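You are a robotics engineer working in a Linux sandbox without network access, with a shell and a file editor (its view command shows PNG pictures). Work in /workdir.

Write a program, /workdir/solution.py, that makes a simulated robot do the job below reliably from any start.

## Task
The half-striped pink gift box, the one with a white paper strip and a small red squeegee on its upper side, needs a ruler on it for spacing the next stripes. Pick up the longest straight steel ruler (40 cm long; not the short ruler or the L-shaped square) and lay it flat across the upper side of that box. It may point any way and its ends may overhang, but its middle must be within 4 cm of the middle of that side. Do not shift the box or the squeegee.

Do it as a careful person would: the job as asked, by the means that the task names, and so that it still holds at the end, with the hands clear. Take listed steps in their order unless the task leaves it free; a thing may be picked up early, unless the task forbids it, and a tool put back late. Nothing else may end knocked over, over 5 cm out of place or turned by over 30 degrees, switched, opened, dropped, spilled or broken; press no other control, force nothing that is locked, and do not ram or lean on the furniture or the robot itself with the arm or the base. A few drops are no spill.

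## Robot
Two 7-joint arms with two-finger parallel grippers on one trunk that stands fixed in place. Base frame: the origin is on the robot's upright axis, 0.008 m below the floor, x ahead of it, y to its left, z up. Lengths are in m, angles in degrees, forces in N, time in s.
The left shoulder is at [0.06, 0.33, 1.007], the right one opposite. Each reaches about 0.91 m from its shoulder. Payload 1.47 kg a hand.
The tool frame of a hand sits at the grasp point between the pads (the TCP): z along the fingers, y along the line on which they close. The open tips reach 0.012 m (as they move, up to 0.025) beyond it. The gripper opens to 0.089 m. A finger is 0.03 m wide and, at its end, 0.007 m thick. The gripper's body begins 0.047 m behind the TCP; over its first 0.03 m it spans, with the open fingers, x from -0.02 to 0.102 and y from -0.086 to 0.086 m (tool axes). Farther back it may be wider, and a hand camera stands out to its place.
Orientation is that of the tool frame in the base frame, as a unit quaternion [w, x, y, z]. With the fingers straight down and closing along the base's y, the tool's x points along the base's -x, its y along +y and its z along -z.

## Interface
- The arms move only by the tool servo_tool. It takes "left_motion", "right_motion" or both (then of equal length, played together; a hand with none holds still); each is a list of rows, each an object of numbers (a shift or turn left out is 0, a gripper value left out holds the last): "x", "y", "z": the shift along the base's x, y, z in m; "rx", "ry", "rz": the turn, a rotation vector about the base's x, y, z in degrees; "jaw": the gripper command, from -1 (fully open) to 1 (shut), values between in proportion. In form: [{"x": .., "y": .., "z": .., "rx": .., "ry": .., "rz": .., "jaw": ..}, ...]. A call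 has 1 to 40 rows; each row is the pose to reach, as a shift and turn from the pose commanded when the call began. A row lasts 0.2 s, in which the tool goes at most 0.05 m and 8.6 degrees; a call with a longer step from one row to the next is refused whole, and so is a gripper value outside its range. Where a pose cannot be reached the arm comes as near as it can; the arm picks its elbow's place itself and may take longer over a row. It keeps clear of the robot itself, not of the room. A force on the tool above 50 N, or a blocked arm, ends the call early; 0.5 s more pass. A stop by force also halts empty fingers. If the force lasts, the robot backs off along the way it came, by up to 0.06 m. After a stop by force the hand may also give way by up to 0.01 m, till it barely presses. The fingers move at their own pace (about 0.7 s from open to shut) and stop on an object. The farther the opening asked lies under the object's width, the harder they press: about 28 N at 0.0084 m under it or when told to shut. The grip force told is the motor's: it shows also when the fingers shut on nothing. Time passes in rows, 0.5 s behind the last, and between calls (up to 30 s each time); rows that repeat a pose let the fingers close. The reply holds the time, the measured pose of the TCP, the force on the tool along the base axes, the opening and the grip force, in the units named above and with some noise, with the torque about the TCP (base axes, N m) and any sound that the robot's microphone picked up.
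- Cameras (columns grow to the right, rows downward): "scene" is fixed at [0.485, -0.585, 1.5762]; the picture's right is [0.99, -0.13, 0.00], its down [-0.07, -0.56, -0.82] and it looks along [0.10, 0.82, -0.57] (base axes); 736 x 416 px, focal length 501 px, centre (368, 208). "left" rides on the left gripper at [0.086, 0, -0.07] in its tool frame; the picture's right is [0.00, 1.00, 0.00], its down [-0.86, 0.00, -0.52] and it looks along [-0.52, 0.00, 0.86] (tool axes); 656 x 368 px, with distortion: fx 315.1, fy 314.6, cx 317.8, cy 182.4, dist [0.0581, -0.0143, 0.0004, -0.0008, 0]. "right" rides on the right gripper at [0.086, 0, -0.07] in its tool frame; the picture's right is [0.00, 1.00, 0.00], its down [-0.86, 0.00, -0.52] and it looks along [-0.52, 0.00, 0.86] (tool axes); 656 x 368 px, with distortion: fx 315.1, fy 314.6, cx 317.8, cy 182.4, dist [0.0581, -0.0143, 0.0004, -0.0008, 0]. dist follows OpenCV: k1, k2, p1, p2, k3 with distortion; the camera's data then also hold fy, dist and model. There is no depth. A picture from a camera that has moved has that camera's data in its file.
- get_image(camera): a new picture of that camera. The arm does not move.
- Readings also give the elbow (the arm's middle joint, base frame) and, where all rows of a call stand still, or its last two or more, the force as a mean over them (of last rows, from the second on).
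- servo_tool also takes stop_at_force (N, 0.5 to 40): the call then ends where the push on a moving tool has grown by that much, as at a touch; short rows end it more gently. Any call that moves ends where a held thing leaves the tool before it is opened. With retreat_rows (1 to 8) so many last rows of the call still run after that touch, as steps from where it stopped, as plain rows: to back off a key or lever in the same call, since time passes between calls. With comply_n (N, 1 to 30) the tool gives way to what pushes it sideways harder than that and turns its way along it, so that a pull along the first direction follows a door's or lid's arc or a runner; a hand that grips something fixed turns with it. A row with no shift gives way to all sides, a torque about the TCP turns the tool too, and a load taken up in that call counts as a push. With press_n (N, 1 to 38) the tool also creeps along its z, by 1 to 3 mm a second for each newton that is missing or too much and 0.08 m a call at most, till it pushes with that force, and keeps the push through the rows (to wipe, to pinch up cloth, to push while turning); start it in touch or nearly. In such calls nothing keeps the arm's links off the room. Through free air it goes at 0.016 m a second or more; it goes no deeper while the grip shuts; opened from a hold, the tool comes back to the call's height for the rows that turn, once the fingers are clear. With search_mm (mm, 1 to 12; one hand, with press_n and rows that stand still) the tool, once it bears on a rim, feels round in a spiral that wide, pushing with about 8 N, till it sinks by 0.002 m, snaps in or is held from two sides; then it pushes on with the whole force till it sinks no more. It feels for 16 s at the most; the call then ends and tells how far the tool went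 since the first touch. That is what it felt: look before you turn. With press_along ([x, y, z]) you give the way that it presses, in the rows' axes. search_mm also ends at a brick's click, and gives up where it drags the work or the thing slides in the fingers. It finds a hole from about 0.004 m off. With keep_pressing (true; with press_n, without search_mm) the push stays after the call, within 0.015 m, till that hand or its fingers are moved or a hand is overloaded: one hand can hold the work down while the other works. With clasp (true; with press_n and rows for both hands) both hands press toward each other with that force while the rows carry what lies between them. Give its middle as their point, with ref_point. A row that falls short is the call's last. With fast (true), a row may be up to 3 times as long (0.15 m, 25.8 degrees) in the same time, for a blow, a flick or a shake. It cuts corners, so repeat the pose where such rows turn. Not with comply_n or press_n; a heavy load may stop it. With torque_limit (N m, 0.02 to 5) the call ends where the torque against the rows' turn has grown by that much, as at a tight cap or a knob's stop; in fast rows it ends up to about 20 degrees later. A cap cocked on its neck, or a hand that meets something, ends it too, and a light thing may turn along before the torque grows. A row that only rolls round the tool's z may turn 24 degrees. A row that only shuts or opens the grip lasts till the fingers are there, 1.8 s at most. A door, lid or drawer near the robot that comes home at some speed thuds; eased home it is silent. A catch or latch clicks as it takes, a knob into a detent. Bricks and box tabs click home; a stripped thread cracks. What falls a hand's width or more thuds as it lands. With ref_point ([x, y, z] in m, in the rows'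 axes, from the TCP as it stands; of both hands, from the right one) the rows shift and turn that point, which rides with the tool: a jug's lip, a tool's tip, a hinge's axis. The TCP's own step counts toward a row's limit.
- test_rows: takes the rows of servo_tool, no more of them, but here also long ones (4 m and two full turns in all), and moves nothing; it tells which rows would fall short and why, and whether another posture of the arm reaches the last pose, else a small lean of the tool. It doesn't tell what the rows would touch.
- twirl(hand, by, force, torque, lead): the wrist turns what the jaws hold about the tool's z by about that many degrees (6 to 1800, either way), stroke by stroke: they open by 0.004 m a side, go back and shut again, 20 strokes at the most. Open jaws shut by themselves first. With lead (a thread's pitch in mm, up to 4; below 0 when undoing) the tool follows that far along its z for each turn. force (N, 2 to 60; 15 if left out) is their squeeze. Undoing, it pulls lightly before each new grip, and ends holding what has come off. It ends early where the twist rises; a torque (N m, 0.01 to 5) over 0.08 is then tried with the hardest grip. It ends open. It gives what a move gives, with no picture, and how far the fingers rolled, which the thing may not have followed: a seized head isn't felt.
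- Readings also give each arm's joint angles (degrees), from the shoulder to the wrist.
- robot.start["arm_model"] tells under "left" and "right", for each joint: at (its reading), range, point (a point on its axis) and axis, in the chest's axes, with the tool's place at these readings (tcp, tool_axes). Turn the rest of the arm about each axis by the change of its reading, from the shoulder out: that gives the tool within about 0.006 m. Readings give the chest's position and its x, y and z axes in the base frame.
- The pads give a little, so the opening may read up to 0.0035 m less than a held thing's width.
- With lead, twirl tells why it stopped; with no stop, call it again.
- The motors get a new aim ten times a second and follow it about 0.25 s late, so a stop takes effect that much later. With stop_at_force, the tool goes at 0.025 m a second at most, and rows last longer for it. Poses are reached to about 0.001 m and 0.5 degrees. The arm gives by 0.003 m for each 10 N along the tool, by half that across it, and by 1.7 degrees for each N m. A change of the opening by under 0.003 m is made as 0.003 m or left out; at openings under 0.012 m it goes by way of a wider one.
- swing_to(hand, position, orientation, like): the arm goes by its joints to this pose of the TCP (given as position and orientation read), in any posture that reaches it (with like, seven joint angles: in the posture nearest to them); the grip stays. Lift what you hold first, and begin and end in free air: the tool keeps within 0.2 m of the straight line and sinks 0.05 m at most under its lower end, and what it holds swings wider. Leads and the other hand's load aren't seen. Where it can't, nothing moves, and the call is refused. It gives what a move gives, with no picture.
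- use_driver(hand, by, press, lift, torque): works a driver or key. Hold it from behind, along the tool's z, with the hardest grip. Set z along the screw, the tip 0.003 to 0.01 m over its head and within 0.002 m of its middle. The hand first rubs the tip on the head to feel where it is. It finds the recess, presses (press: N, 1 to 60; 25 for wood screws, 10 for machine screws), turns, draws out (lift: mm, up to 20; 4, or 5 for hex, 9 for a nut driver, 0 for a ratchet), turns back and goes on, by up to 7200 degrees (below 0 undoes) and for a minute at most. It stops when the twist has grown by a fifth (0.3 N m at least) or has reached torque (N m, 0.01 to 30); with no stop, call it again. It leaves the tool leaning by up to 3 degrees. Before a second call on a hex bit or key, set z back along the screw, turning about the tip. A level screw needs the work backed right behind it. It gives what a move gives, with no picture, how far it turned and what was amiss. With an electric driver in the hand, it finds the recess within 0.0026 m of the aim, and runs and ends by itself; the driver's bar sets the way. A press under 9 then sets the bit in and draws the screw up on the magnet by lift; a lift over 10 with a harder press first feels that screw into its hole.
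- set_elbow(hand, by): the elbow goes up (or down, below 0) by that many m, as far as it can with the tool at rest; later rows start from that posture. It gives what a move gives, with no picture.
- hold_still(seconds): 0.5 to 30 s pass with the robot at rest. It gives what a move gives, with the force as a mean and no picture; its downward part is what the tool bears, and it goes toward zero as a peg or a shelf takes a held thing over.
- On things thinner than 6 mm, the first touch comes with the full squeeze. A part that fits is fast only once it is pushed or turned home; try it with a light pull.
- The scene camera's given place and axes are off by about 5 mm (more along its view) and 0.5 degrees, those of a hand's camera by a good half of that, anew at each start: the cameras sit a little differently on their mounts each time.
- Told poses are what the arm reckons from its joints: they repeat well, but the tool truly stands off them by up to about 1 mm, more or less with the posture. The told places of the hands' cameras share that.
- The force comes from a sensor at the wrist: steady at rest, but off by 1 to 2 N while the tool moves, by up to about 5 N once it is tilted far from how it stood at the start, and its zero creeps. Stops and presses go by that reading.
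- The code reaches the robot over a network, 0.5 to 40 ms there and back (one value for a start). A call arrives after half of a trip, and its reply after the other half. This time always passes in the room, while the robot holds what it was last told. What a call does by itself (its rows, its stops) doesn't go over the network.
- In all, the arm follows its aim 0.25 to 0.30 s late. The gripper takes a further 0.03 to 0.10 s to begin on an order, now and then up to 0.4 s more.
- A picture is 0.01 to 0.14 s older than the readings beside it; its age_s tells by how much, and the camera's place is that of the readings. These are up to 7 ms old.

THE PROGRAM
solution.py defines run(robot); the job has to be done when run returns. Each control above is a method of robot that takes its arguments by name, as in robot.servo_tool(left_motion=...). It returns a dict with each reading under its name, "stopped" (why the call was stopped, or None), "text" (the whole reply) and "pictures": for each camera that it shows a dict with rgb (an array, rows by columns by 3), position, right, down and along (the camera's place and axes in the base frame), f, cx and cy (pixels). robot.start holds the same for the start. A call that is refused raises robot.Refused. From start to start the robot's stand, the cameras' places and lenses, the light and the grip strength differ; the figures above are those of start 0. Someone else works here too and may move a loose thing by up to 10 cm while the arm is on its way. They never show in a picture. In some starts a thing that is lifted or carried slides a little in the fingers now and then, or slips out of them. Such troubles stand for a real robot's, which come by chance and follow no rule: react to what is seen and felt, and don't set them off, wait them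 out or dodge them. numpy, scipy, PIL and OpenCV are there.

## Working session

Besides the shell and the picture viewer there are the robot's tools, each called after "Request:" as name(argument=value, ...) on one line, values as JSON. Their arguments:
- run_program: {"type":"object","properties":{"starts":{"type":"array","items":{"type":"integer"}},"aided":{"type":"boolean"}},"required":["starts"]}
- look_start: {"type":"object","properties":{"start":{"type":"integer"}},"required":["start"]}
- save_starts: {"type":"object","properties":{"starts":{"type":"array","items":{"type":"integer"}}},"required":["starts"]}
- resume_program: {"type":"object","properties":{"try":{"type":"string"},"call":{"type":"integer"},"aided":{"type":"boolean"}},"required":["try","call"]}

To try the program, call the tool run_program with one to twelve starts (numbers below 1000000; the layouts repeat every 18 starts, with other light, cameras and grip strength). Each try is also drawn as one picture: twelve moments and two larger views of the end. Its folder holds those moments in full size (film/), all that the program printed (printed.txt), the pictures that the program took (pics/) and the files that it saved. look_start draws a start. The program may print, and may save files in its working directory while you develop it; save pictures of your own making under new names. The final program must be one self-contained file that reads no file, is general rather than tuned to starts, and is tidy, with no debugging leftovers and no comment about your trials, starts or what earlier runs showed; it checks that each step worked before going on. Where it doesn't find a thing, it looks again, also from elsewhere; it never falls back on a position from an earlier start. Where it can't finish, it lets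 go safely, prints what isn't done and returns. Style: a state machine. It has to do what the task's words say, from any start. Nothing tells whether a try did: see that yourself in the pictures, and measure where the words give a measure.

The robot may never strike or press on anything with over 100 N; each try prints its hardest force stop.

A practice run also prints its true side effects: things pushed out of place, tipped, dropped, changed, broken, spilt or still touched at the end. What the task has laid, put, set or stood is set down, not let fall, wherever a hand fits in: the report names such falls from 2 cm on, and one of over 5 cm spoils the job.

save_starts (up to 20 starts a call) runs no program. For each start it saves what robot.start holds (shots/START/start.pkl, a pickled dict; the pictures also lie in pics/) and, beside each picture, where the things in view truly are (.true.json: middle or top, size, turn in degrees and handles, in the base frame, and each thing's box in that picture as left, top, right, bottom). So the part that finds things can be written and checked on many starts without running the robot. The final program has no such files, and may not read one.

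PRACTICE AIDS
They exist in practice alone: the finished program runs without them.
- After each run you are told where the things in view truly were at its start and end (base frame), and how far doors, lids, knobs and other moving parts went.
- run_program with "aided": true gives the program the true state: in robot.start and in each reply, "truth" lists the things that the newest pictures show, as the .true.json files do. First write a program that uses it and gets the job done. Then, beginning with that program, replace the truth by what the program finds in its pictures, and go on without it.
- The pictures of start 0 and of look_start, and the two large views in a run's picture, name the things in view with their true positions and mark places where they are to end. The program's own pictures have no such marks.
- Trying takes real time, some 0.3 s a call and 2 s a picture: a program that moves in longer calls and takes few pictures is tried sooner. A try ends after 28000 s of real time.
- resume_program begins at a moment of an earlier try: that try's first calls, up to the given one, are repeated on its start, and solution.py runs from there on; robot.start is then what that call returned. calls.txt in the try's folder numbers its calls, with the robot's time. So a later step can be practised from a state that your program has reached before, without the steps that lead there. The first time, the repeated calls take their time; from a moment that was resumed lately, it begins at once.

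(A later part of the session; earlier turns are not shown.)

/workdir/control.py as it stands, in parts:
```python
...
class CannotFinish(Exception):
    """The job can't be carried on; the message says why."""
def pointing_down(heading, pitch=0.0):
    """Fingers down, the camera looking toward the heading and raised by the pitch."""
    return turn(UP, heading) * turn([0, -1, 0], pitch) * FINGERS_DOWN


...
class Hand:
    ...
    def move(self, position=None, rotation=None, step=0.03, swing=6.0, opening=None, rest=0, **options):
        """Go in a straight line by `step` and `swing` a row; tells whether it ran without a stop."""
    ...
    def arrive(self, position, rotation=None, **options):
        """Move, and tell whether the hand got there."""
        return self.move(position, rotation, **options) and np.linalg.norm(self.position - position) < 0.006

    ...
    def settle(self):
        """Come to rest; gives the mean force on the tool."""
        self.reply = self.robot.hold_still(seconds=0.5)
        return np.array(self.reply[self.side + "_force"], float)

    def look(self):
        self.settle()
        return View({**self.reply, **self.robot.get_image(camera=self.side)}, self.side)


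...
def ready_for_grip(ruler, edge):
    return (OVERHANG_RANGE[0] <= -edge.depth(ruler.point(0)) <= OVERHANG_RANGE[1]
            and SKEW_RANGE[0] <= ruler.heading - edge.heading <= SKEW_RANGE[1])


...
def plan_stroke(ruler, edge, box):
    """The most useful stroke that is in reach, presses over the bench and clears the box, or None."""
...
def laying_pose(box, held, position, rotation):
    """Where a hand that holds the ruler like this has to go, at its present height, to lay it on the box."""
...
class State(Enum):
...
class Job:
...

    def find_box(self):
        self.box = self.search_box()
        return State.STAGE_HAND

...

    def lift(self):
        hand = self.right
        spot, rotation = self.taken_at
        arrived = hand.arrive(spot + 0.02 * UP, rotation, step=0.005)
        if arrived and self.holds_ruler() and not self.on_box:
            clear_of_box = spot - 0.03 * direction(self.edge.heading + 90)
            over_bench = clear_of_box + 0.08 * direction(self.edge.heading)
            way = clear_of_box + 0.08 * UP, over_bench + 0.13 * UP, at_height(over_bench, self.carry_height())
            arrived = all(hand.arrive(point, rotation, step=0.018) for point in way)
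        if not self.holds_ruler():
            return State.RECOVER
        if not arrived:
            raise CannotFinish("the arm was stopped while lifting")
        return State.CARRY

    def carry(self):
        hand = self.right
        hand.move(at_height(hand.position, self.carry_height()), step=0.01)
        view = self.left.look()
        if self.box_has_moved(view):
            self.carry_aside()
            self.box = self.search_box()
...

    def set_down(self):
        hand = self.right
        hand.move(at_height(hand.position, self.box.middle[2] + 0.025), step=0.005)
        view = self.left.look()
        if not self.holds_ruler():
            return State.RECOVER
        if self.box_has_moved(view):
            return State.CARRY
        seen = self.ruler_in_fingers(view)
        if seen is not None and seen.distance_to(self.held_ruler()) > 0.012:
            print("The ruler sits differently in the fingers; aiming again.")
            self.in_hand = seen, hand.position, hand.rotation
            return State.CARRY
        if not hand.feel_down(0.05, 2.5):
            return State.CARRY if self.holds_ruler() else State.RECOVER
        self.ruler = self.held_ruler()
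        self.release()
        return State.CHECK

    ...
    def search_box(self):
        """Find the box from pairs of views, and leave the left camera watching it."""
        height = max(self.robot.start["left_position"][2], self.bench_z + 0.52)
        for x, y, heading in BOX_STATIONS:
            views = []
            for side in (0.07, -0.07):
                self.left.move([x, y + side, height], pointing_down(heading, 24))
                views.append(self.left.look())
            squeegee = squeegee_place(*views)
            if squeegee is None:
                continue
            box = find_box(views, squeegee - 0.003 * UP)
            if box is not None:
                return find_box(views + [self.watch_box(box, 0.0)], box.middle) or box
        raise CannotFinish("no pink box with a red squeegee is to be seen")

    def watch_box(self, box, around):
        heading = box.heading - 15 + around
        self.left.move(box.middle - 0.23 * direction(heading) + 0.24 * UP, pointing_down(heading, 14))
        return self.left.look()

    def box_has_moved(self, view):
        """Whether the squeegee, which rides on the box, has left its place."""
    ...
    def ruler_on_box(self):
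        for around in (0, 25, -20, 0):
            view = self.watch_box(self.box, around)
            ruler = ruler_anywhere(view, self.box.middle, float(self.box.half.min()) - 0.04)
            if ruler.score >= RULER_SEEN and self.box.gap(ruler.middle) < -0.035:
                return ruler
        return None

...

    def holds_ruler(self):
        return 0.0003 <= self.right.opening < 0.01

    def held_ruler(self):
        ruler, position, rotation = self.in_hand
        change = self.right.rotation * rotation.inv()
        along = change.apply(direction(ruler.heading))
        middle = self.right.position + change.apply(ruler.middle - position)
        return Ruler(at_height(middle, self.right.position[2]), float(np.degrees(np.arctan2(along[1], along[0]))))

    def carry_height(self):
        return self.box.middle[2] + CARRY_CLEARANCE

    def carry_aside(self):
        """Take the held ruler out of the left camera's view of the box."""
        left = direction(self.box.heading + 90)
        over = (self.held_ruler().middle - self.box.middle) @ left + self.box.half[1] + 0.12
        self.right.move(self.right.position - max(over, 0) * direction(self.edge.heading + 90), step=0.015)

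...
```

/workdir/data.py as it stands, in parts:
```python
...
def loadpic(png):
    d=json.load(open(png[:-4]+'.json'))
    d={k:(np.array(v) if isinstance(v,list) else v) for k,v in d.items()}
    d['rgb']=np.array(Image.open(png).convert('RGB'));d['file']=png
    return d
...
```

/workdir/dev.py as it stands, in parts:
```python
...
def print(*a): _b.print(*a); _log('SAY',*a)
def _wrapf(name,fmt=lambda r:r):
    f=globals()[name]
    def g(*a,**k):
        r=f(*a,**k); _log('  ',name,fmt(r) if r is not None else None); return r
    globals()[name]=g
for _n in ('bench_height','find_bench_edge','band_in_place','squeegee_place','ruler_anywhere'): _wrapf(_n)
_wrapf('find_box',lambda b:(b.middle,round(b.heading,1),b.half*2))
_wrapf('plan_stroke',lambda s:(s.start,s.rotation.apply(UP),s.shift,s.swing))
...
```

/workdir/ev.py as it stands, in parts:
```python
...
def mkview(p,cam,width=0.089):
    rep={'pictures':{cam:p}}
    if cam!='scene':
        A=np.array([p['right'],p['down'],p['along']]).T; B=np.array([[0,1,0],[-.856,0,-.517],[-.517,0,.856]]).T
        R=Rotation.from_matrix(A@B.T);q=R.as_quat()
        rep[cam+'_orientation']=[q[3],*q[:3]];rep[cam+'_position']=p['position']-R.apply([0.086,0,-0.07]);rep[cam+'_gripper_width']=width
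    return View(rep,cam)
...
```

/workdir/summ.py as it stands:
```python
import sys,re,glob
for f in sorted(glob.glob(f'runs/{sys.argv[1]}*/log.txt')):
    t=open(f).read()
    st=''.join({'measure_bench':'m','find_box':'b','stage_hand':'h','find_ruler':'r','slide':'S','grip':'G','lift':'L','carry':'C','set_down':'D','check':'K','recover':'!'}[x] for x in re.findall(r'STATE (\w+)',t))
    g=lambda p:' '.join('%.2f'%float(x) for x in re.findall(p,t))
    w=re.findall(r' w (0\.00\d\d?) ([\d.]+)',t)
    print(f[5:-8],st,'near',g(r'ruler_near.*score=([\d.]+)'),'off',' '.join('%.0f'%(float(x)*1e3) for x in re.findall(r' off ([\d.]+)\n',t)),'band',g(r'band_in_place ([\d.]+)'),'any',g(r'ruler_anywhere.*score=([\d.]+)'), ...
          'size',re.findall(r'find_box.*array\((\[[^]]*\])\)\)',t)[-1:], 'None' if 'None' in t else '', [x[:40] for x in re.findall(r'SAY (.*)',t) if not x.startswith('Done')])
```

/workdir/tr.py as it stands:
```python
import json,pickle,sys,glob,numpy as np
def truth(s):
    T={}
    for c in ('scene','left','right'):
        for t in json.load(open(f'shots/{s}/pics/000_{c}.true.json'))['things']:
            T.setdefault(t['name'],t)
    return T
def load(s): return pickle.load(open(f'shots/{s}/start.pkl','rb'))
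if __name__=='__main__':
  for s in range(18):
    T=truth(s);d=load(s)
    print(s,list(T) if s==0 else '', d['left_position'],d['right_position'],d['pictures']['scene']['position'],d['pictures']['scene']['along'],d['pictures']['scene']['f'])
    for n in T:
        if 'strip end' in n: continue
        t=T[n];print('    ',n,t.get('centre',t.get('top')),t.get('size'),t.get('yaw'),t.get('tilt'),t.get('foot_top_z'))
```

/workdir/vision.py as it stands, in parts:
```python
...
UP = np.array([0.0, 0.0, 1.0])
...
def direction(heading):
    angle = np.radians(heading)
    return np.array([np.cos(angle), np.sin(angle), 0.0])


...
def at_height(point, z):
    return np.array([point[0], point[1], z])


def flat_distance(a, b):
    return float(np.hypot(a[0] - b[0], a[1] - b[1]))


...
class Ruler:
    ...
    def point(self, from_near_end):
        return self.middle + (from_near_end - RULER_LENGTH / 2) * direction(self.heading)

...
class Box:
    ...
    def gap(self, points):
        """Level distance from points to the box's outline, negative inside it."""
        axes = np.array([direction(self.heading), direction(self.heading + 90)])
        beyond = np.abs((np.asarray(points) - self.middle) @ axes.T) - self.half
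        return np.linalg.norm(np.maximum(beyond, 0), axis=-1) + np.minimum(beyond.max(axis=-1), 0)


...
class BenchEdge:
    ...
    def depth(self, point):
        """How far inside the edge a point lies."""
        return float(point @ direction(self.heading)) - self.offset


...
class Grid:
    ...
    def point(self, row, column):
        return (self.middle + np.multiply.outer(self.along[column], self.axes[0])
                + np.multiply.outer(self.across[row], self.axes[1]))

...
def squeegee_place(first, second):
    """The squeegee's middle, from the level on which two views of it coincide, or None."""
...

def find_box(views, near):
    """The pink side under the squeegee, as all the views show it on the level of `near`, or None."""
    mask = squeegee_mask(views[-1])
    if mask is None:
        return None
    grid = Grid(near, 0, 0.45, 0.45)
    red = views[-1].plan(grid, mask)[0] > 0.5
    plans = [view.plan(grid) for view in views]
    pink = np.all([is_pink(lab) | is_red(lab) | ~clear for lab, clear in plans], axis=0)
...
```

Request:
run_program(starts=[2007,2020,2009,2010,2011,2012,2013], aided=true)

```text
start 2007: the program ran to its end; ended at 219 s after 131 calls; force stops 0; side effects: none; picture: runs/015_start2007/film.png
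truly, at the start (base frame, m): long steel ruler middle [0.815, 0.037, 0.801], turned -162.0 degrees; gift box upper side top [0.687, 0.219, 1.071], turned -59.0 degrees; glued strip end middle [0.49, 0.281, 1.031], its own corners [[0.466, 0.268, 1.019], [0.513, 0.295, 1.019], [0.513, 0.295, 1.044], [0.466, 0.267, 1.044]], 38% lying open; glued strip end middle [0.492, 0.282, 0.977], its own corners [[0.47, 0.269, 0.964], [0.513, 0.295, 0.964], [0.513, 0.295, 0.989], [0.47, 0.269, 0.989]], 38% lying open; glued strip middle [0.613, 0.34, 1.07], its own corners [[0.766, 0.443, 1.068], [0.448, 0.258, 1.069], [0.46, 0.237, 1.07], [0.778, 0.422, 1.068]], 100% lying open; glued strip end middle [0.488, 0.28, 0.922], its own corners [[0.463, 0.265, 0.91], [0.513, 0.295, 0.91], [0.513, 0.295, 0.935], [0.463, 0.265, 0.935]], 42% lying open; red squeegee middle [0.663, 0.344, 1.074], turned -59.0 degrees; glued strip end middle [0.49, 0.281, 0.868], its own corners [[0.466, 0.267, 0.855], [0.513, 0.295, 0.855], [0.513, 0.295, 0.88], [0.466, 0.267, 0.88]], 34% lying open
truly, at the end (base frame, m): long steel ruler middle [0.677, 0.224, 1.072], turned -150.0 degrees; gift box upper side top [0.687, 0.219, 1.071], turned -59.0 degrees; glued strip end middle [0.49, 0.281, 1.031], its own corners [[0.466, 0.267, 1.019], [0.513, 0.295, 1.019], [0.513, 0.295, 1.044], [0.466, 0.267, 1.044]], 38% lying open; glued strip end middle [0.492, 0.282, 0.977], its own corners [[0.47, 0.269, 0.964], [0.513, 0.295, 0.964], [0.513, 0.295, 0.989], [0.47, 0.269, 0.989]], 38% lying open; glued strip end middle [0.488, 0.28, 0.922], its own corners [[0.463, 0.265, 0.91], [0.513, 0.295, 0.91], [0.513, 0.295, 0.935], [0.463, 0.265, 0.935]], 42% lying open; glued strip middle [0.613, 0.34,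 1.07], its own corners [[0.766, 0.443, 1.068], [0.448, 0.258, 1.069], [0.46, 0.237, 1.07], [0.778, 0.422, 1.068]], 100% lying open; red squeegee middle [0.663, 0.344, 1.074], turned -59.0 degrees; glued strip end middle [0.49, 0.281, 0.868], its own corners [[0.466, 0.267, 0.855], [0.514, 0.295, 0.855], [0.514, 0.295, 0.88], [0.466, 0.267, 0.88]], 34% lying open; half-striped gift box middle [0.676, 0.236, 0.935], turned -59.0 degrees; paper offcut middle [0.738, 0.072, 0.799], its own corners [[0.745, 0.095, 0.799], [0.715, 0.067, 0.799], [0.731, 0.049, 0.799], [0.762, 0.078, 0.799]], 100% lying open; paper scrap middle [0.543, -0.248, 0.799], its own corners [[0.553, -0.236, 0.799], [0.529, -0.244, 0.798], [0.534, -0.26, 0.798], [0.558, -0.252, 0.799]], 100% lying open
truly, parts that move: tool drawer slides from 0 (shut) to 300 (open) mm: 0 at the start, 0 to 0 on the way, 0 at the end
TEST _moved("slide",0,-0.08,0)
A close look doesn't show the ruler where it was.
Done: the ruler lies on the box, 1.0 cm from the middle of its upper side.

start 2020: the program ran to its end; ended at 182 s after 110 calls; force stops 0; side effects: none; picture: runs/015_start2020/film.png
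truly, at the start (base frame, m): long steel ruler middle [0.803, -0.054, 0.812], turned -173.0 degrees; gift box upper side top [0.711, 0.149, 1.082], turned -70.0 degrees; glued strip end middle [0.529, 0.247, 1.041], its own corners [[0.503, 0.238, 1.029], [0.555, 0.256, 1.029], [0.555, 0.256, 1.054], [0.503, 0.237, 1.054]], 38% lying open; glued strip end middle [0.531, 0.247, 0.987], its own corners [[0.507, 0.239, 0.974], [0.555, 0.256, 0.974], [0.555, 0.256, 0.999], [0.507, 0.239, 0.999]], 38% lying open
truly, at the end (base frame, m): long steel ruler middle [0.695, 0.159, 1.082], turned -161.0 degrees; gift box upper side top [0.711, 0.149, 1.082], turned -70.0 degrees; glued strip end middle [0.529, 0.247, 1.041], its own corners [[0.503, 0.237, 1.029], [0.555, 0.256, 1.029], [0.555, 0.256, 1.054], [0.503, 0.237, 1.054]], 38% lying open; glued strip end middle [0.531, 0.247, 0.987], its own corners [[0.507, 0.238, 0.974], [0.555, 0.256, 0.974], [0.555, 0.256, 0.999], [0.507, 0.238, 0.999]], 38% lying open; glued strip end middle [0.527, 0.246, 0.932], its own corners [[0.499, 0.236, 0.92], [0.555, 0.256, 0.92], [0.555, 0.256, 0.945], [0.499, 0.236, 0.945]], 42% lying open; glued strip middle [0.661, 0.281, 1.081], its own corners [[0.83, 0.354, 1.079], [0.483, 0.231, 1.08], [0.491, 0.208, 1.08], [0.838, 0.331, 1.079]], 100% lying open; glued strip end middle [0.529, 0.246, 0.878], its own corners [[0.503, 0.237, 0.865], [0.555, 0.256, 0.865], [0.555, 0.256, 0.89], [0.503, 0.237, 0.89]], 34% lying open; red squeegee middle [0.711, 0.276, 1.084], turned -70.0 degrees; half-striped gift box middle [0.704, 0.168, 0.945], turned -70.0 degrees; paper offcut middle [0.734, -0.005, 0.809], its own corners [[0.746, 0.017, 0.809], [0.71, -0.006, 0.809], [0.723, -0.026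, 0.809], [0.758, -0.004, 0.809]], 100% lying open
truly, parts that move: tool drawer slides from 0 (shut) to 300 (open) mm: 0 at the start, 0 to 0 on the way, 0 at the end
TEST _moved("slide",0.07,-0.02,0)
A close look doesn't show the ruler where it was.
Done: the ruler lies on the box, 1.3 cm from the middle of its upper side.

start 2009: the program ran to its end; ended at 191 s after 114 calls; force stops 0; side effects: none; picture: runs/015_start2009/film.png
truly, at the start (base frame, m): long steel ruler middle [0.733, 0.084, 0.798], turned -165.0 degrees; gift box upper side top [0.614, 0.273, 1.068], turned -62.0 degrees; glued strip end middle [0.421, 0.346, 1.028], its own corners [[0.396, 0.333, 1.016], [0.445, 0.358, 1.016], [0.445, 0.358, 1.041], [0.396, 0.333, 1.041]], 38% lying open; glued strip end middle [0.422, 0.346, 0.974], its own corners [[0.4, 0.334, 0.961], [0.445, 0.358, 0.961], [0.445, 0.358, 0.986], [0.4, 0.335, 0.986]], 38% lying open; glued strip middle [0.546, 0.397, 1.068], its own corners [[0.705, 0.492, 1.066], [0.377, 0.324, 1.067], [0.388, 0.302, 1.067], [0.716, 0.47, 1.066]], 100% lying open; glued strip end middle [0.419, 0.344, 0.919], its own corners [[0.393, 0.331, 0.907], [0.445, 0.358, 0.907], [0.445, 0.358, 0.932], [0.393, 0.331, 0.932]], 42% lying open; red squeegee middle [0.597, 0.399, 1.071], turned -62.0 degrees; glued strip end middle [0.421, 0.345, 0.865], its own corners [[0.396, 0.332, 0.852], [0.445, 0.358, 0.852], [0.445, 0.358, 0.877], [0.396, 0.332, 0.877]], 34% lying open; paper scrap middle [0.447, -0.186, 0.796], its own corners [[0.457, -0.175, 0.796], [0.432, -0.181, 0.796], [0.436, -0.198, 0.796], [0.461, -0.191, 0.796]], 100% lying open; half-striped gift box middle [0.604, 0.291, 0.932], turned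 -62.0 degrees
truly, at the end (base frame, m): long steel ruler middle [0.599, 0.287, 1.069], turned -161.0 degrees; gift box upper side top [0.614, 0.273, 1.068], turned -62.0 degrees; glued strip end middle [0.42, 0.345, 1.028], its own corners [[0.396, 0.333, 1.016], [0.445, 0.358, 1.016], [0.445, 0.358, 1.041], [0.396, 0.333, 1.041]], 38% lying open; glued strip end middle [0.422, 0.346, 0.974], its own corners [[0.4, 0.334, 0.961], [0.445, 0.358, 0.961], [0.445, 0.358, 0.986], [0.4, 0.334, 0.986]], 38% lying open; glued strip end middle [0.419, 0.344, 0.919], its own corners [[0.393, 0.33, 0.907], [0.445, 0.358, 0.907], [0.445, 0.358, 0.932], [0.393, 0.33, 0.932]], 42% lying open; glued strip middle [0.546, 0.397, 1.068], its own corners [[0.705, 0.492, 1.066], [0.377, 0.324, 1.067], [0.388, 0.302, 1.067], [0.716, 0.47, 1.066]], 100% lying open; glued strip end middle [0.421, 0.345, 0.865], its own corners [[0.396, 0.332, 0.852], [0.445, 0.358, 0.852], [0.445, 0.358, 0.877], [0.396, 0.332, 0.877]], 34% lying open; red squeegee middle [0.597, 0.399, 1.071], turned -62.0 degrees; half-striped gift box middle [0.604, 0.291, 0.932], turned -62.0 degrees; paper offcut middle [0.658, 0.124, 0.796], its own corners [[0.666, 0.146, 0.796], [0.634, 0.119, 0.796], [0.649, 0.101, 0.796], [0.681, 0.128, 0.796]], 100% lying open
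truly, parts that move: tool drawer slides from 0 (shut) to 300 (open) mm: 0 at the start, 0 to 0 on the way, 0 at the end
TEST _moved("slide",0,-0.06,-25)
A close look doesn't show the ruler where it was.
Done: the ruler lies on the box, 0.4 cm from the middle of its upper side.

start 2010: the program ran to its end; ended at 189 s after 117 calls; force stops 0; side effects: none; picture: runs/015_start2010/film.png
truly, at the start (base frame, m): long steel ruler middle [0.764, 0.05, 0.808], turned -169.0 degrees; gift box upper side top [0.657, 0.245, 1.078], turned -66.0 degrees; glued strip end middle [0.468, 0.33, 1.038], its own corners [[0.443, 0.319, 1.025], [0.494, 0.341, 1.025], [0.494, 0.341, 1.05], [0.443, 0.319, 1.05]], 38% lying open; glued strip end middle [0.47, 0.331, 0.983], its own corners [[0.447, 0.32, 0.971], [0.494, 0.341, 0.971], [0.494, 0.341, 0.996], [0.447, 0.32, 0.996]], 38% lying open; glued strip middle [0.597, 0.374, 1.077], its own corners [[0.761, 0.459, 1.075], [0.424, 0.311, 1.076], [0.434, 0.289, 1.076], [0.771, 0.436, 1.075]], 100% lying open; glued strip end middle [0.467, 0.329, 0.929], its own corners [[0.44, 0.317, 0.916], [0.494, 0.341, 0.916], [0.494, 0.341, 0.941], [0.44, 0.317, 0.941]], 42% lying open; paper scrap middle [0.461, -0.203, 0.805], its own corners [[0.472, -0.192, 0.805], [0.447, -0.197, 0.805], [0.451, -0.213, 0.805], [0.476, -0.208, 0.805]], 100% lying open; red squeegee middle [0.648, 0.372, 1.081], turned -65.0 degrees; glued strip end middle [0.469, 0.33, 0.874], its own corners [[0.444, 0.318, 0.862], [0.494, 0.341, 0.862], [0.494, 0.341, 0.887], [0.444, 0.318, 0.887]], 34% lying open
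truly, at the end (base frame, m): long steel ruler middle [0.646, 0.252, 1.078], turned -157.0 degrees; gift box upper side top [0.657, 0.245, 1.078], turned -66.0 degrees; glued strip end middle [0.468, 0.33, 1.038], its own corners [[0.443, 0.319, 1.025], [0.494, 0.341, 1.025], [0.494, 0.341, 1.05], [0.443, 0.318, 1.05]], 38% lying open; glued strip end middle [0.47, 0.33, 0.983], its own corners [[0.447, 0.32, 0.971], [0.494, 0.341, 0.971], [0.494, 0.341, 0.996], [0.447, 0.32, 0.996]], 38% lying open; glued strip end middle [0.467, 0.329, 0.929], its own corners [[0.44, 0.316, 0.916], [0.494, 0.341, 0.916], [0.494, 0.341, 0.941], [0.44, 0.316, 0.941]], 42% lying open; glued strip middle [0.597, 0.374, 1.077], its own corners [[0.761, 0.459, 1.075], [0.424, 0.311, 1.076], [0.434, 0.289, 1.076], [0.771, 0.436, 1.075]], 100% lying open; half-striped gift box middle [0.648, 0.264, 0.942], turned -66.0 degrees; red squeegee middle [0.648, 0.372, 1.081], turned -65.0 degrees; glued strip end middle [0.469, 0.329, 0.874], its own corners [[0.444, 0.318, 0.862], [0.494, 0.341, 0.862], [0.494, 0.341, 0.887], [0.444, 0.318, 0.887]], 34% lying open; paper offcut middle [0.691, 0.094, 0.805], its own corners [[0.701, 0.116, 0.805], [0.667, 0.091, 0.805], [0.681, 0.071, 0.805], [0.715, 0.096, 0.805]], 100% lying open; paper scrap middle [0.461, -0.203, 0.805], its own corners [[0.472, -0.192, 0.805], [0.447, -0.197, 0.805], [0.451, -0.213, 0.805], [0.476, -0.208, 0.805]], 100% lying open
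truly, parts that move: tool drawer slides from 0 (shut) to 300 (open) mm: 0 at the start, 0 to 0 on the way, 0 at the end
TEST _moved("slide",-0.03,-0.06,25)
A close look doesn't show the ruler where it was.
The ruler sits differently in the fingers; aiming again.
Done: the ruler lies on the box, 1.1 cm from the middle of its upper side.

start 2011: the program ran to its end; ended at 210 s after 134 calls; force stops 0; side effects: none; picture: runs/015_start2011/film.png
truly, at the start (base frame, m): long steel ruler middle [0.749, 0.0, 0.805], turned -166.0 degrees; gift box upper side top [0.632, 0.189, 1.075], turned -62.0 degrees; glued strip end middle [0.439, 0.264, 1.035], its own corners [[0.415, 0.251, 1.023], [0.464, 0.276, 1.023], [0.464, 0.276, 1.048], [0.415, 0.251, 1.048]], 38% lying open; glued strip end middle [0.441, 0.264, 0.981], its own corners [[0.418, 0.253, 0.968], [0.464, 0.276, 0.968], [0.464, 0.276, 0.993], [0.418, 0.253, 0.993]], 38% lying open; glued strip middle [0.565, 0.314, 1.075], its own corners [[0.724, 0.408, 1.073], [0.396, 0.243, 1.074], [0.407, 0.221, 1.074], [0.735, 0.386, 1.073]], 100% lying open; glued strip end middle [0.437, 0.262, 0.926], its own corners [[0.411, 0.249, 0.914], [0.464, 0.276, 0.914], [0.464, 0.276, 0.939], [0.411, 0.249, 0.939]], 42% lying open; red squeegee middle [0.616, 0.315, 1.078], turned -62.0 degrees; glued strip end middle [0.439, 0.263, 0.872], its own corners [[0.415, 0.251, 0.859], [0.464, 0.276, 0.859], [0.464, 0.276, 0.884], [0.415, 0.251, 0.884]], 34% lying open; half-striped gift box middle [0.622, 0.208, 0.939], turned -62.0 degrees; glued strip end middle [0.684, 0.391, 1.035], its own corners [[0.657, 0.377, 1.023], [0.711, 0.406, 1.023], [0.711, 0.406, 1.048], [0.657, 0.377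, 1.048]], 42% lying open
truly, at the end (base frame, m): long steel ruler middle [0.613, 0.195, 1.076], turned -153.0 degrees; gift box upper side top [0.632, 0.189, 1.075], turned -62.0 degrees; glued strip end middle [0.439, 0.263, 1.035], its own corners [[0.415, 0.251, 1.023], [0.464, 0.276, 1.023], [0.464, 0.276, 1.048], [0.415, 0.251, 1.048]], 38% lying open; glued strip end middle [0.441, 0.264, 0.981], its own corners [[0.418, 0.252, 0.968], [0.464, 0.276, 0.968], [0.464, 0.276, 0.993], [0.418, 0.253, 0.993]], 38% lying open; glued strip end middle [0.437, 0.262, 0.926], its own corners [[0.411, 0.249, 0.914], [0.464, 0.276, 0.914], [0.464, 0.276, 0.939], [0.411, 0.249, 0.939]], 42% lying open; glued strip middle [0.565, 0.314, 1.075], its own corners [[0.724, 0.408, 1.073], [0.396, 0.243, 1.074], [0.407, 0.221, 1.074], [0.735, 0.386, 1.073]], 100% lying open; red squeegee middle [0.616, 0.315, 1.078], turned -62.0 degrees; glued strip end middle [0.439, 0.263, 0.872], its own corners [[0.415, 0.251, 0.859], [0.464, 0.276, 0.859], [0.464, 0.276, 0.884], [0.415, 0.251, 0.884]], 34% lying open; half-striped gift box middle [0.622, 0.207, 0.939], turned -62.0 degrees; paper offcut middle [0.674, 0.04, 0.803], its own corners [[0.683, 0.062, 0.803], [0.651, 0.036, 0.803], [0.666, 0.017, 0.803], [0.698, 0.044, 0.803]], 100% lying open; paper scrap middle [0.461, -0.268, 0.803], its own corners [[0.471, -0.257, 0.803], [0.446, -0.263, 0.803], [0.45, -0.28, 0.803], [0.475, -0.273, 0.803]], 100% lying open
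truly, parts that move: tool drawer slides from 0 (shut) to 300 (open) mm: 0 at the start, 0 to 0 on the way, 0 at the end
TEST _moved("grip",0.06,-0.03,0)
A close look doesn't show the ruler where it was.
No grip on the ruler; looking for it again.
The ruler sits differently in the fingers; aiming again.
Done: the ruler lies on the box, 1.5 cm from the middle of its upper side.

start 2012: the program ran to its end; ended at 183 s after 110 calls; force stops 0; side effects: none; picture: runs/015_start2012/film.png
truly, at the start (base frame, m): long steel ruler middle [0.742, -0.003, 0.806], turned -168.0 degrees; gift box upper side top [0.63, 0.19, 1.076], turned -64.0 degrees; glued strip end middle [0.44, 0.27, 1.035], its own corners [[0.415, 0.258, 1.023], [0.465, 0.282, 1.023], [0.465, 0.282, 1.048], [0.415, 0.258, 1.048]], 38% lying open; glued strip end middle [0.442, 0.27, 0.981], its own corners [[0.419, 0.259, 0.968], [0.465, 0.281, 0.968], [0.465, 0.281, 0.993], [0.419, 0.259, 0.993]], 38% lying open; glued strip middle [0.568, 0.317, 1.075], its own corners [[0.73, 0.405, 1.073], [0.396, 0.25, 1.074], [0.406, 0.228, 1.074], [0.74, 0.383, 1.073]], 100% lying open; glued strip end middle [0.438, 0.269, 0.926], its own corners [[0.412, 0.256, 0.914], [0.465, 0.281, 0.914], [0.465, 0.281, 0.939], [0.412, 0.256, 0.939]], 42% lying open; red squeegee middle [0.619, 0.316, 1.078], turned -64.0 degrees; glued strip end middle [0.44, 0.269, 0.872], its own corners [[0.415, 0.257, 0.859], [0.465, 0.281, 0.859], [0.465, 0.281, 0.884], [0.415, 0.257, 0.884]], 34% lying open
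truly, at the end (base frame, m): long steel ruler middle [0.618, 0.192, 1.076], turned -156.0 degrees; gift box upper side top [0.63, 0.19, 1.076], turned -64.0 degrees; glued strip end middle [0.44, 0.27, 1.035], its own corners [[0.415, 0.258, 1.023], [0.465, 0.281, 1.023], [0.465, 0.281, 1.048], [0.415, 0.258, 1.048]], 38% lying open; glued strip end middle [0.442, 0.27, 0.981], its own corners [[0.419, 0.259, 0.968], [0.465, 0.281, 0.968], [0.465, 0.281, 0.993], [0.419, 0.259, 0.993]], 38% lying open; glued strip end middle [0.438, 0.269, 0.926], its own corners [[0.412, 0.256, 0.914], [0.465, 0.281, 0.914], [0.465, 0.281, 0.939], [0.412, 0.256, 0.939]], 42% lying open; glued strip middle [0.568, 0.317, 1.075], its own corners [[0.73, 0.405, 1.073], [0.396, 0.25, 1.074], [0.406, 0.228, 1.074], [0.74, 0.383, 1.073]], 100% lying open; red squeegee middle [0.619, 0.316, 1.078], turned -64.0 degrees; glued strip end middle [0.44, 0.269, 0.872], its own corners [[0.416, 0.257, 0.859], [0.465, 0.281, 0.859], [0.465, 0.281, 0.884], [0.416, 0.257, 0.884]], 34% lying open; half-striped gift box middle [0.622, 0.208, 0.939], turned -64.0 degrees; paper offcut middle [0.668, 0.039, 0.803], its own corners [[0.678, 0.061, 0.803], [0.644, 0.035, 0.803], [0.659, 0.016, 0.803], [0.692, 0.042, 0.803]], 100% lying open; paper scrap middle [0.445, -0.263, 0.803], its own corners [[0.456, -0.252, 0.803], [0.431, -0.257, 0.803], [0.435, -0.274, 0.803], [0.46, -0.268, 0.803]], 100% lying open
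truly, parts that move: tool drawer slides from 0 (shut) to 300 (open) mm: 0 at the start, 0 to 0 on the way, 0 at the end
TEST _moved("grip",0.0,-0.07,0)
A close look doesn't show the ruler where it was.
No grip on the ruler; looking for it again.
Done: the ruler lies on the box, 1.7 cm from the middle of its upper side.

start 2013: the program ran to its end; ended at 192 s after 117 calls; force stops 0; side effects: none; picture: runs/015_start2013/film.png
truly, at the start (base frame, m): long steel ruler middle [0.751, 0.059, 0.806], turned -168.0 degrees; gift box upper side top [0.642, 0.253, 1.076], turned -65.0 degrees; glued strip end middle [0.452, 0.335, 1.036], its own corners [[0.427, 0.323, 1.024], [0.477, 0.346, 1.024], [0.477, 0.347, 1.049], [0.427, 0.323, 1.049]], 38% lying open; glued strip end middle [0.454, 0.336, 0.982], its own corners [[0.431, 0.325, 0.969], [0.477, 0.346, 0.969], [0.477, 0.346, 0.994], [0.431, 0.325, 0.994]], 38% lying open; glued strip middle [0.581, 0.38, 1.076], its own corners [[0.743, 0.468, 1.074], [0.408, 0.316, 1.075], [0.418, 0.293, 1.075], [0.753, 0.445, 1.074]], 100% lying open; glued strip end middle [0.451, 0.334, 0.927], its own corners [[0.424, 0.321, 0.915], [0.477, 0.346, 0.915], [0.477, 0.346, 0.94], [0.424, 0.321, 0.94]], 42% lying open
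truly, at the end (base frame, m): long steel ruler middle [0.625, 0.265, 1.077], turned -161.0 degrees; gift box upper side top [0.642, 0.253, 1.076], turned -65.0 degrees; glued strip end middle [0.452, 0.335, 1.036], its own corners [[0.427, 0.323, 1.024], [0.477, 0.346, 1.024], [0.477, 0.346, 1.049], [0.427, 0.323, 1.049]], 38% lying open; glued strip end middle [0.454, 0.336, 0.982], its own corners [[0.431, 0.325, 0.969], [0.477, 0.346, 0.969], [0.477, 0.346, 0.994], [0.431, 0.325, 0.994]], 38% lying open; glued strip end middle [0.451, 0.334, 0.927], its own corners [[0.424, 0.321, 0.915], [0.477, 0.346, 0.915], [0.477, 0.346, 0.94], [0.424, 0.321, 0.94]], 42% lying open; glued strip middle [0.581, 0.381, 1.076], its own corners [[0.744, 0.468, 1.075], [0.408, 0.316, 1.075], [0.418, 0.294, 1.075], [0.754, 0.446, 1.074]], 100% lying open; glued strip end middle [0.452, 0.335, 0.873], its own corners [[0.428, 0.323, 0.86], [0.477, 0.346, 0.86], [0.477, 0.346, 0.885], [0.428, 0.323, 0.885]], 34% lying open; half-striped gift box middle [0.633, 0.271, 0.94], turned -65.0 degrees; red squeegee middle [0.631, 0.379, 1.079], turned -65.0 degrees; paper offcut middle [0.678, 0.102, 0.804], its own corners [[0.688, 0.124, 0.804], [0.654, 0.099, 0.804], [0.669, 0.079, 0.804], [0.702, 0.105, 0.804]], 100% lying open
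truly, parts that move: tool drawer slides from 0 (shut) to 300 (open) mm: 0 at the start, 0 to 0 on the way, 0 at the end
TEST _moved("grip",0.015,0.02,-6)
A close look doesn't show the ruler where it was.
No grip on the ruler; looking for it again.
Done: the ruler lies on the box, 0.8 cm from the middle of its upper side.
```

```bash
cd /workdir && python summ.py 015 | cut -c1-210; grep -h HARNESS runs/015*/log.txt | cut -c1-200; cat vision.py control.py > /tmp/sol.py; cat > cover.py <<'E'
import sys; sys.path.insert(0,'/tmp')
from sol import *
import tr,collections
from multiprocessing import Pool
np.set_printoptions(suppress=True,precision=3,linewidth=200)
def world(s):
    T=tr.truth(s);top=T['gift box upper side'];r0=T['long steel ruler']
    bc=np.array(top['top'])+0.0205*direction(top['yaw']+180)
    box=Box(bc,top['yaw']+90,np.array([.137,.134]),None)
    r=Ruler(np.array(r0['centre']),r0['yaw']+180);h=r.heading-13
    return r,BenchEdge(h,r.point(0)@direction(h)-0.128),box
def one(k):
    rng=np.random.default_rng(k);s=k%18;r,edge,box=world(s)
    while True:
        a=rng.uniform(0,360);d=rng.uniform(0.03,0.1);dh=rng.uniform(-20,20)*(k%2)
        q=Ruler(r.middle+d*direction(a),r.heading+dh)
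        g=min(box.gap(q.point(t)) for t in np.linspace(0,.404,40))
        if g>0.02: break
    info=(s,(d*direction(a))[:2],round(dh),round(g,3));seq=[]
    for n in range(10):
        if ready_for_grip(q,edge): return 'ok',n,info,seq
        st=plan_stroke(q,edge,box)
        if st is None: return 'none',n,info,seq
        q=st.outcome;g=min(box.gap(q.point(t)) for t in np.linspace(0,.404,40));seq.append((round(st.swing),st.shift[:2]))
        if g<0.014: return 'hit',n,info,seq
        if edge.depth(q.middle)<0.04: return 'fall',n,info,seq
    return 'many',n,info,seq
if __name__=='__main__':
    R=Pool(2).map(one,range(int(sys.argv[1])))
    print(collections.Counter((r[0],r[1]) for r in R))
    for r in R:
        if r[0]!='ok': print(r)
E
time OMP_NUM_THREADS=1 python cover.py 270
```

```text
015_start2007 mbhrSrSrSrGLCDK near 0.89 0.13 0.78 0.73 0.66 off 10 82 0 6 12 band 0.20 0.94 0.79 0.66 any 0.82 0.91 0.72 w (('0.0008', '23.4'), '0.0011') size ['[0.2769, 0.2679]']  ['TEST _moved("slide",0,-0.08
015_start2009 mbhrSrSrGLCDK near 0.87 0.30 0.76 0.73 off 13 57 1 13 band 0.44 0.91 0.63 any 0.85 0.88 0.74 w (('0.0008', '21.8'), '0.0008') size ['[0.2744, 0.269 ]']  ['TEST _moved("slide",0,-0.06,-25)', "A clo
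015_start2010 mbhrSrSrSrGLCDCDK near 0.85 0.17 0.85 0.73 0.63 0.61 off 9 62 12 7 22 2 band 0.16 0.97 0.89 0.67 any 0.84 0.91 0.75 w (('0.0007', '23.3'), '0.0007') size ['[0.2743, 0.2686]']  ['TEST _moved("slide
015_start2011 mbhrSrG!hrSrGLCDCDK near 0.85 0.66 0.40 0.75 0.62 0.61 off 6 4 68 0 17 0 band 0.85 0.10 0.84 0.55 any 0.85 0.72 0.79 w (('0.0008', '19.2'), '0.0012') size ['[0.2707, 0.2689]']  ['TEST _moved("grip
015_start2012 mbhrSrG!hrGLCDK near 0.85 0.67 0.51 0.63 off 9 1 81 6 band 0.87 0.12 0.54 any 0.81 0.90 0.73 w (('0.0007', '23.2'), '0.0007') size ['[0.2783, 0.2692]']  ['TEST _moved("grip",0.0,-0.07,0)', "A clos
015_start2013 mbhrSrG!hrSrGLCDK near 0.86 0.68 0.81 0.76 0.66 off 11 8 40 1 17 band 0.91 0.17 0.83 0.69 any 0.89 0.72 w (('0.0009', '23.7'), '0.0012') size ['[0.2719, 0.2684]']  ['TEST _moved("grip",0.015,0.02,
015_start2020 mbhrSrSrSrGLCDK near 0.86 0.71 0.78 0.70 0.63 off 13 71 14 2 8 band 0.13 0.81 0.91 0.66 any 0.81 0.76 w (('0.0008', '22.4'), '0.0008') size ['[0.2779, 0.2683]']  ['TEST _moved("slide",0.07,-0.02,0
HARNESS shoved to Ruler(middle=array([ 0.801, -0.012,  0.802]), heading=33.0, score=0.0) wanted Ruler(middle=array([ 0.815, -0.043,  0.801]), heading=18.0, score=0.0)
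HARNESS shoved to Ruler(middle=array([0.735, 0.056, 0.799]), heading=5.0, score=0.0) wanted Ruler(middle=array([0.733, 0.024, 0.798]), heading=-10.0, score=0.0)
HARNESS shoved to Ruler(middle=array([ 0.737, -0.013,  0.809]), heading=34.0, score=0.0) wanted Ruler(middle=array([ 0.734, -0.01 ,  0.808]), heading=36.0, score=0.0)
HARNESS shoved to Ruler(middle=array([ 0.581, -0.066,  0.806]), heading=23.0, score=0.0) wanted Ruler(middle=array([ 0.588, -0.086,  0.806]), heading=14.0, score=0.0)
HARNESS shoved to Ruler(middle=array([ 0.519, -0.108,  0.806]), heading=21.0, score=0.0) wanted Ruler(middle=array([ 0.522, -0.122,  0.806]), heading=12.0, score=0.0)
HARNESS shoved to Ruler(middle=array([0.561, 0.032, 0.807]), heading=4.0, score=0.0) wanted Ruler(middle=array([0.56 , 0.034, 0.807]), heading=4.0, score=0.0)
HARNESS shoved to Ruler(middle=array([ 0.872, -0.07 ,  0.812]), heading=8.0, score=0.0) wanted Ruler(middle=array([ 0.873, -0.074,  0.812]), heading=7.0, score=0.0)
Counter({('ok', 1): 142, ('ok', 2): 114, ('ok', 3): 13, ('hit', 0): 1})
('hit', 0, (17, array([-0.033,  0.053]), 17, np.float64(0.04)), [(-16, array([-0.074,  0.063]))])
real	1m1.892s
user	2m0.065s
sys	0m0.097s
```

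```bash
cd /workdir && for r in 013_start2019 015_start2011 015_start2013 008_start16 013_start2030; do echo == $r; sed -n '/STATE lift/,/STATE check/p' runs/$r/log.txt | sed 's/\[ *-\?[0-9]* *-\?[0-9]* *-\?[0-9]* *-\?[0-9]* *-\?[0-9]* *-\?[0-9]* *-\?[0-9]*\]//' | cut -c1-130; done
```

```text
== 013_start2019
STATE lift
      mv r 105.7 [ 0.4043 -0.0337  0.816 ] F [0.3, -0.2, -1.0] w 0.0012 19.0  
      mv r 107.1 [ 0.4042 -0.0646  0.8671] F [0.0, -0.1, -1.0] w 0.0012 19.2  
      mv r 110.0 [ 0.4061 -0.0637  1.099 ] F [0.0, -0.4, -0.6] w 0.0012 18.3  
STATE carry
      mv r 110.8 [ 0.4057 -0.0642  1.0996] F [0.0, -0.2, -0.8] w 0.0012 19.0  
      mv r 116.2 [0.5158 0.1899 1.0994] F [-0.2, -0.4, -0.7] w 0.0012 18.4  
STATE set_down
      mv r 117.6 [0.5159 0.1899 1.0837] F [-0.4, -0.2, -0.6] w 0.0012 18.8  
   ruler_near Ruler(middle=array([0.6551, 0.2699, 1.0837]), heading=26.213721790190093, score=0.6409785151481628) off 0.0155
      mv r 123.8 [0.5163 0.1898 1.0659] F [0.2, -0.6, 0.8] w 0.0008 18.8  row 21 (right hand): the force on the tool changed by as
      mv r 125.0 [0.5164 0.1893 1.0659] F [0.0, -0.6, 1.2] w 0.0008 18.3  row 3 (right hand): the force on the tool changed by as 
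      mv r 126.8 [0.5161 0.1902 1.0659] F [0.0, -0.1, 0.0] w 0.03 0.2  
      mv r 129.1 [0.5225 0.11   1.0658] F [-0.2, 0.0, 0.0] w 0.03 0.0  
STATE check
== 015_start2011
STATE lift
      mv r 175.6 [ 0.3644 -0.1607  0.8268] F [-1.5, 1.8, -1.0] w 0.0012 19.8  
      mv r 176.9 [ 0.3649 -0.1911  0.8866] F [-1.4, 1.6, -0.9] w 0.0012 19.8  
      mv r 178.7 [ 0.4457 -0.1894  0.9372] F [-1.6, 1.8, -0.7] w 0.0012 19.5  
      mv r 181.3 [ 0.4438 -0.1901  1.113 ] F [-1.6, 1.6, -0.5] w 0.0012 20.1  
STATE carry
      mv r 182.0 [ 0.4438 -0.1901  1.1138] F [-1.6, 1.8, -0.7] w 0.0012 19.5  
      mv r 187.8 [0.4592 0.1203 1.1129] F [-1.3, 1.5, -0.5] w 0.0012 19.5  
STATE set_down
      mv r 188.9 [0.4589 0.1203 1.0989] F [-1.6, 1.7, -0.7] w 0.0012 19.8  
   ruler_near Ruler(middle=array([0.6014, 0.2054, 1.0989]), heading=29.290116007808866, score=0.6177583932876587) off 0.0173
SAY The ruler sits differently in the fingers; aiming again.
STATE carry
      mv r 191.2 [0.4589 0.1201 1.1136] F [-1.4, 1.9, -0.7] w 0.0012 19.8  
      mv r 193.0 [0.46   0.1154 1.114 ] F [-1.6, 1.5, -0.5] w 0.0012 19.8  
STATE set_down
      mv r 194.3 [0.4606 0.1154 1.0976] F [-1.6, 1.8, -0.7] w 0.0012 19.6  
   ruler_near Ruler(middle=array([0.61  , 0.2002, 1.0976]), heading=28.072803978292114, score=0.6117556691169739) off 0.0
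      mv r 201.5 [0.4609 0.1155 1.0757] F [-1.3, 1.6, 0.2] w 0.0008 19.4  row 26 (right hand): the force on the tool changed by as
      mv r 202.5 [0.4609 0.1151 1.0758] F [-1.4, 1.5, 0.5] w 0.0008 19.9  row 3 (right hand): the force on the tool changed by as 
      mv r 204.1 [0.4604 0.116  1.0758] F [-1.5, 1.7, 0.3] w 0.03 0.1  
      mv r 206.2 [0.4529 0.0355 1.0755] F [-1.5, 2.0, 0.3] w 0.03 0.1  
STATE check
== 015_start2013
STATE lift
      mv r 163.2 [0.3644 0.0106 0.8263] F [2.9, 1.7, 1.0] w 0.0012 23.4  
      mv r 164.6 [ 0.3629 -0.019   0.8867] F [2.8, 1.5, 1.0] w 0.0012 24.0  
      mv r 166.4 [ 0.4444 -0.0217  0.9362] F [2.7, 1.5, 1.2] w 0.0012 24.1  
      mv r 169.2 [ 0.4425 -0.0215  1.1136] F [2.8, 1.8, 0.8] w 0.0012 23.7  
STATE carry
      mv r 169.9 [ 0.4426 -0.0213  1.1137] F [3.2, 1.8, 1.0] w 0.0012 23.7  
      mv r 174.8 [0.4653 0.2055 1.1129] F [3.1, 1.2, 0.9] w 0.0012 24.2  
STATE set_down
      mv r 176.0 [0.4653 0.2053 1.0984] F [2.9, 1.7, 1.2] w 0.0012 23.6  
   ruler_near Ruler(middle=array([0.611 , 0.2624, 1.0984]), heading=19.180194479485014, score=0.6641311645507812) off 0.0171
      mv r 183.0 [0.4652 0.2052 1.0771] F [3.3, 0.9, 2.6] w 0.0009 23.7  row 25 (right hand): the force on the tool changed by as 
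      mv r 184.3 [0.4654 0.2048 1.0771] F [3.3, 0.7, 3.5] w 0.0009 23.7  row 4 (right hand): the force on the tool changed by as m
      mv r 186.1 [0.4654 0.2048 1.0771] F [3.0, 1.2, 2.1] w 0.0299 0.0  
      mv r 188.3 [0.4701 0.1251 1.0774] F [3.1, 1.4, 2.0] w 0.0299 0.0  
STATE check
== 008_start16
STATE lift
      mv r 93.9 [ 0.3739 -0.1636  0.8204] F [0.3, 0.1, -1.2] w 0.0008 16.6  
      mv r 95.3 [ 0.3753 -0.1934  0.8704] F [0.6, -0.2, -1.1] w 0.0008 16.1  
      mv r 98.2 [ 0.3748 -0.1936  1.1034] F [0.4, 0.2, -1.1] w 0.0008 16.2  
STATE carry
      mv r 99.0 [ 0.3749 -0.1938  1.1032] F [0.3, -0.1, -0.8] w 0.0008 16.2  
      mv r 104.8 [0.477  0.0965 1.103 ] F [0.4, 0.1, -0.6] w 0.0008 16.1  
STATE set_down
      mv r 105.9 [0.4769 0.0953 1.0878] F [0.3, -0.1, -1.0] w 0.0008 15.8  
   ruler_near Ruler(middle=array([0.637 , 0.163 , 1.0878]), heading=26.922577245280273, score=0.626783013343811) off 0.013
      mv r 112.3 [0.477  0.0951 1.0692] F [0.1, -0.6, 1.2] w 0.0008 15.9  row 23 (right hand): the force on the tool changed by as
      mv r 113.4 [0.4767 0.0955 1.0692] F [0.1, -0.6, 1.6] w 0.0008 16.2  row 3 (right hand): the force on the tool changed by as 
      mv r 115.2 [0.4768 0.0955 1.0692] F [0.5, -0.1, 0.1] w 0.03 0.2  
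      mv r 117.3 [0.4724 0.0162 1.0696] F [0.3, 0.3, 0.2] w 0.03 0.0  
STATE check
== 013_start2030
STATE lift
      mv r 77.4 [ 0.352  -0.0883  0.8243] F [1.3, -0.4, 4.5] w 0.0008 23.4  
      mv r 78.8 [ 0.3534 -0.1189  0.8748] F [1.4, -0.6, 4.3] w 0.0008 23.1  
      mv r 81.8 [ 0.3532 -0.1181  1.1065] F [1.5, -0.7, 4.2] w 0.0008 24.2  
STATE carry
      mv r 82.6 [ 0.3532 -0.1182  1.106 ] F [1.5, -0.7, 4.2] w 0.0008 23.8  
      mv r 87.9 [0.4654 0.1275 1.1058] F [1.3, -1.1, 4.2] w 0.0008 23.3  
STATE set_down
      mv r 89.1 [0.4645 0.127  1.0908] F [1.4, -1.0, 4.4] w 0.0008 23.9  
   ruler_near Ruler(middle=array([0.6198, 0.1972, 1.0908]), heading=23.57289066101681, score=0.6185734272003174) off 0.0028
      mv r 95.3 [0.4651 0.1264 1.0735] F [1.4, -1.2, 5.5] w 0.0008 24.3  row 21 (right hand): the force on the tool changed by as 
      mv r 96.4 [0.465  0.1266 1.0735] F [1.1, -1.9, 6.8] w 0.0008 23.7  row 3 (right hand): the force on the tool changed by as m
      mv r 98.0 [0.4651 0.1266 1.0734] F [1.4, -1.1, 5.4] w 0.03 0.0  
      mv r 100.4 [0.4688 0.0474 1.0734] F [1.5, -1.0, 5.2] w 0.03 0.1  
STATE check
```

```bash
cd /workdir && cat > sq.py <<'E'
from ev import *
import glob
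for run in sorted(glob.glob('runs/01[345]_*')):
    fs=sorted(glob.glob(run+'/pics/*left.png'))[1:4]
    V=[mkview(loadpic(f),'left') for f in fs]
    sq=squeegee_place(*V[:2]);b=find_box(V[:2],sq-0.003*UP);b3=find_box(V,b.middle)
    s=int(run.split('start')[1]);top=tr.truth(s)['gift box upper side'];bc=np.array(top['top'])+0.0205*direction(top['yaw']+180)
    print(s,round(1e3*flat_distance(b.squeegee.mean(0),b3.squeegee.mean(0)),1),((b3.middle-bc)*1e3).round(),end=' | ')
E
python sq.py
```

```text
2019 2.6 [ 5.  3. -6.] | 2021 0.9 [-1.  4. -1.] | 2030 1.3 [ 6. -2. -8.] | 2036 1.6 [4. 0. 1.] | 2045 1.5 [ 3.  3. -3.] | 2066 1.7 [-1. -5.  2.] | 2077 0.9 [ 2. -2. -0.] | 27 0.6 [ 1. -2. -2.] | 2000 1.4 [ 6. -3. -3.] | 2001 0.8 [ 8. -2. -6.] | 2002 1.4 [ 3. -3. -4.] | 2003 1.2 [ 2. -1. -0.] | 2004 0.9 [ 1. -4. -4.] | 2005 0.8 [ 2. -3. -0.] | 2006 1.3 [ 2. -3. -3.] | 2007 1.4 [ 9. -2.  2.] | 2009 0.8 [-0.  1.  1.] | 2010 0.8 [ 3. -5. -5.] | 2011 1.0 [-6.  3. -1.] | 2012 1.0 [ 6. -2. -3.] | 2013 1.1 [-0. -2. -2.] | 2020 1.0 [ 1. -1. -1.] | 
```

```bash
cd /workdir && python - <<'E'
s=open('control.py').read()
def rep(a,b):
    global s
    assert s.count(a)==1,(s.count(a),a)
    s=s.replace(a,b)
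a=s.index('    def lift(self):');b=s.index('    def set_down(self):')
s=s[:a]+'''    def lift(self):
        spot, rotation = self.taken_at
        held = self.carry_to(spot + 0.02 * UP, rotation, step=0.005)
        if held and not self.on_box:
            clear_of_box = spot - 0.03 * direction(self.edge.heading + 90)
            over_bench = clear_of_box + 0.08 * direction(self.edge.heading)
            way = clear_of_box + 0.08 * UP, over_bench + 0.13 * UP, at_height(over_bench, self.carry_height())
            held = all(self.carry_to(point, rotation, step=0.018) for point in way)
        return State.CARRY if held else State.RECOVER

    def carry(self):
        hand = self.right
        if not self.carry_to(at_height(hand.position, self.carry_height()), hand.rotation, step=0.01):
            return State.RECOVER
        if self.box_has_moved(self.left.look()):
            self.carry_aside()
            self.search_box()
        goal, rotation = laying_pose(self.box, self.held_ruler(), hand.position, hand.rotation)
        return State.SET_DOWN if self.carry_to(goal, rotation, step=0.015) else State.RECOVER

'''+s[b:]
rep('''    def carry_aside(self):
''','''    def carry_to(self, position, rotation, step):
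        """Move with the ruler; tells whether it is still in the fingers."""
        for _ in range(2):
            arrived = self.right.arrive(position, rotation, step=step, swing=2.0)
            if not self.holds_ruler():
                return False
            if arrived:
                return True
        raise CannotFinish("the arm can't carry the ruler any farther")

    def carry_aside(self):
''')
rep('''    def holds_ruler(self):
''','''    def holds_ruler(self):
        if self.right.reply["stopped"]:
            self.right.settle()
''')
rep('''    def find_box(self):
        self.box = self.search_box()
''','''    def find_box(self):
        self.search_box()
''')
rep('''            self.box = self.search_box()
        elif''','''            self.search_box()
        elif''')
rep('''            box = find_box(views, squeegee - 0.003 * UP)
            if box is not None:
                return find_box(views + [self.watch_box(box, 0.0)], box.middle) or box
''','''            box = box_under(squeegee - 0.003 * UP, views)
            if box is None:
                continue
            self.box = box
            views.append(self.watch_box(0.0))
            if not self.box_has_moved(views[-1]):
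                self.box = box_under(box.middle, views) or box
                return
''')
rep('''    def watch_box(self, box, around):
        heading = box.heading - 15 + around
        self.left.move(box.middle - 0.23 * direction(heading) + 0.24 * UP, pointing_down(heading, 14))
''','''    def watch_box(self, around):
        heading = self.box.heading - 15 + around
        self.left.move(self.box.middle - 0.23 * direction(heading) + 0.24 * UP, pointing_down(heading, 14))
''')
rep('''self.watch_box(self.box, around)''','''self.watch_box(around)''')
rep('''        """Find the box from pairs of views, and leave the left camera watching it."""''','''        """Find the box from a pair of views, confirm it in a third, and leave the left camera watching it."""''')
open('control.py','w').write(s)
s=open('vision.py').read()
rep('def find_box(views, near):','def box_under(near, views):')
open('vision.py','w').write(s)
s=open('dev.py').read()
rep("_wrapf('find_box'","_wrapf('box_under'")
open('dev.py','w').write(s)
E
sed -i "s/r'find_box\.\*array/r'box_under.*array/" summ.py
cat vision.py control.py > solution.py; python -m pyflakes solution.py 2>&1 | head; python -c "import solution"; awk 'length>120' solution.py; grep -n "open(\|import" solution.py
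```

```text
python3.13: No module named pyflakes
10:from dataclasses import dataclass, replace
11:from enum import Enum, auto
12:from itertools import product
14:import cv2
15:import numpy as np
16:from scipy.spatial.transform import Rotation
```

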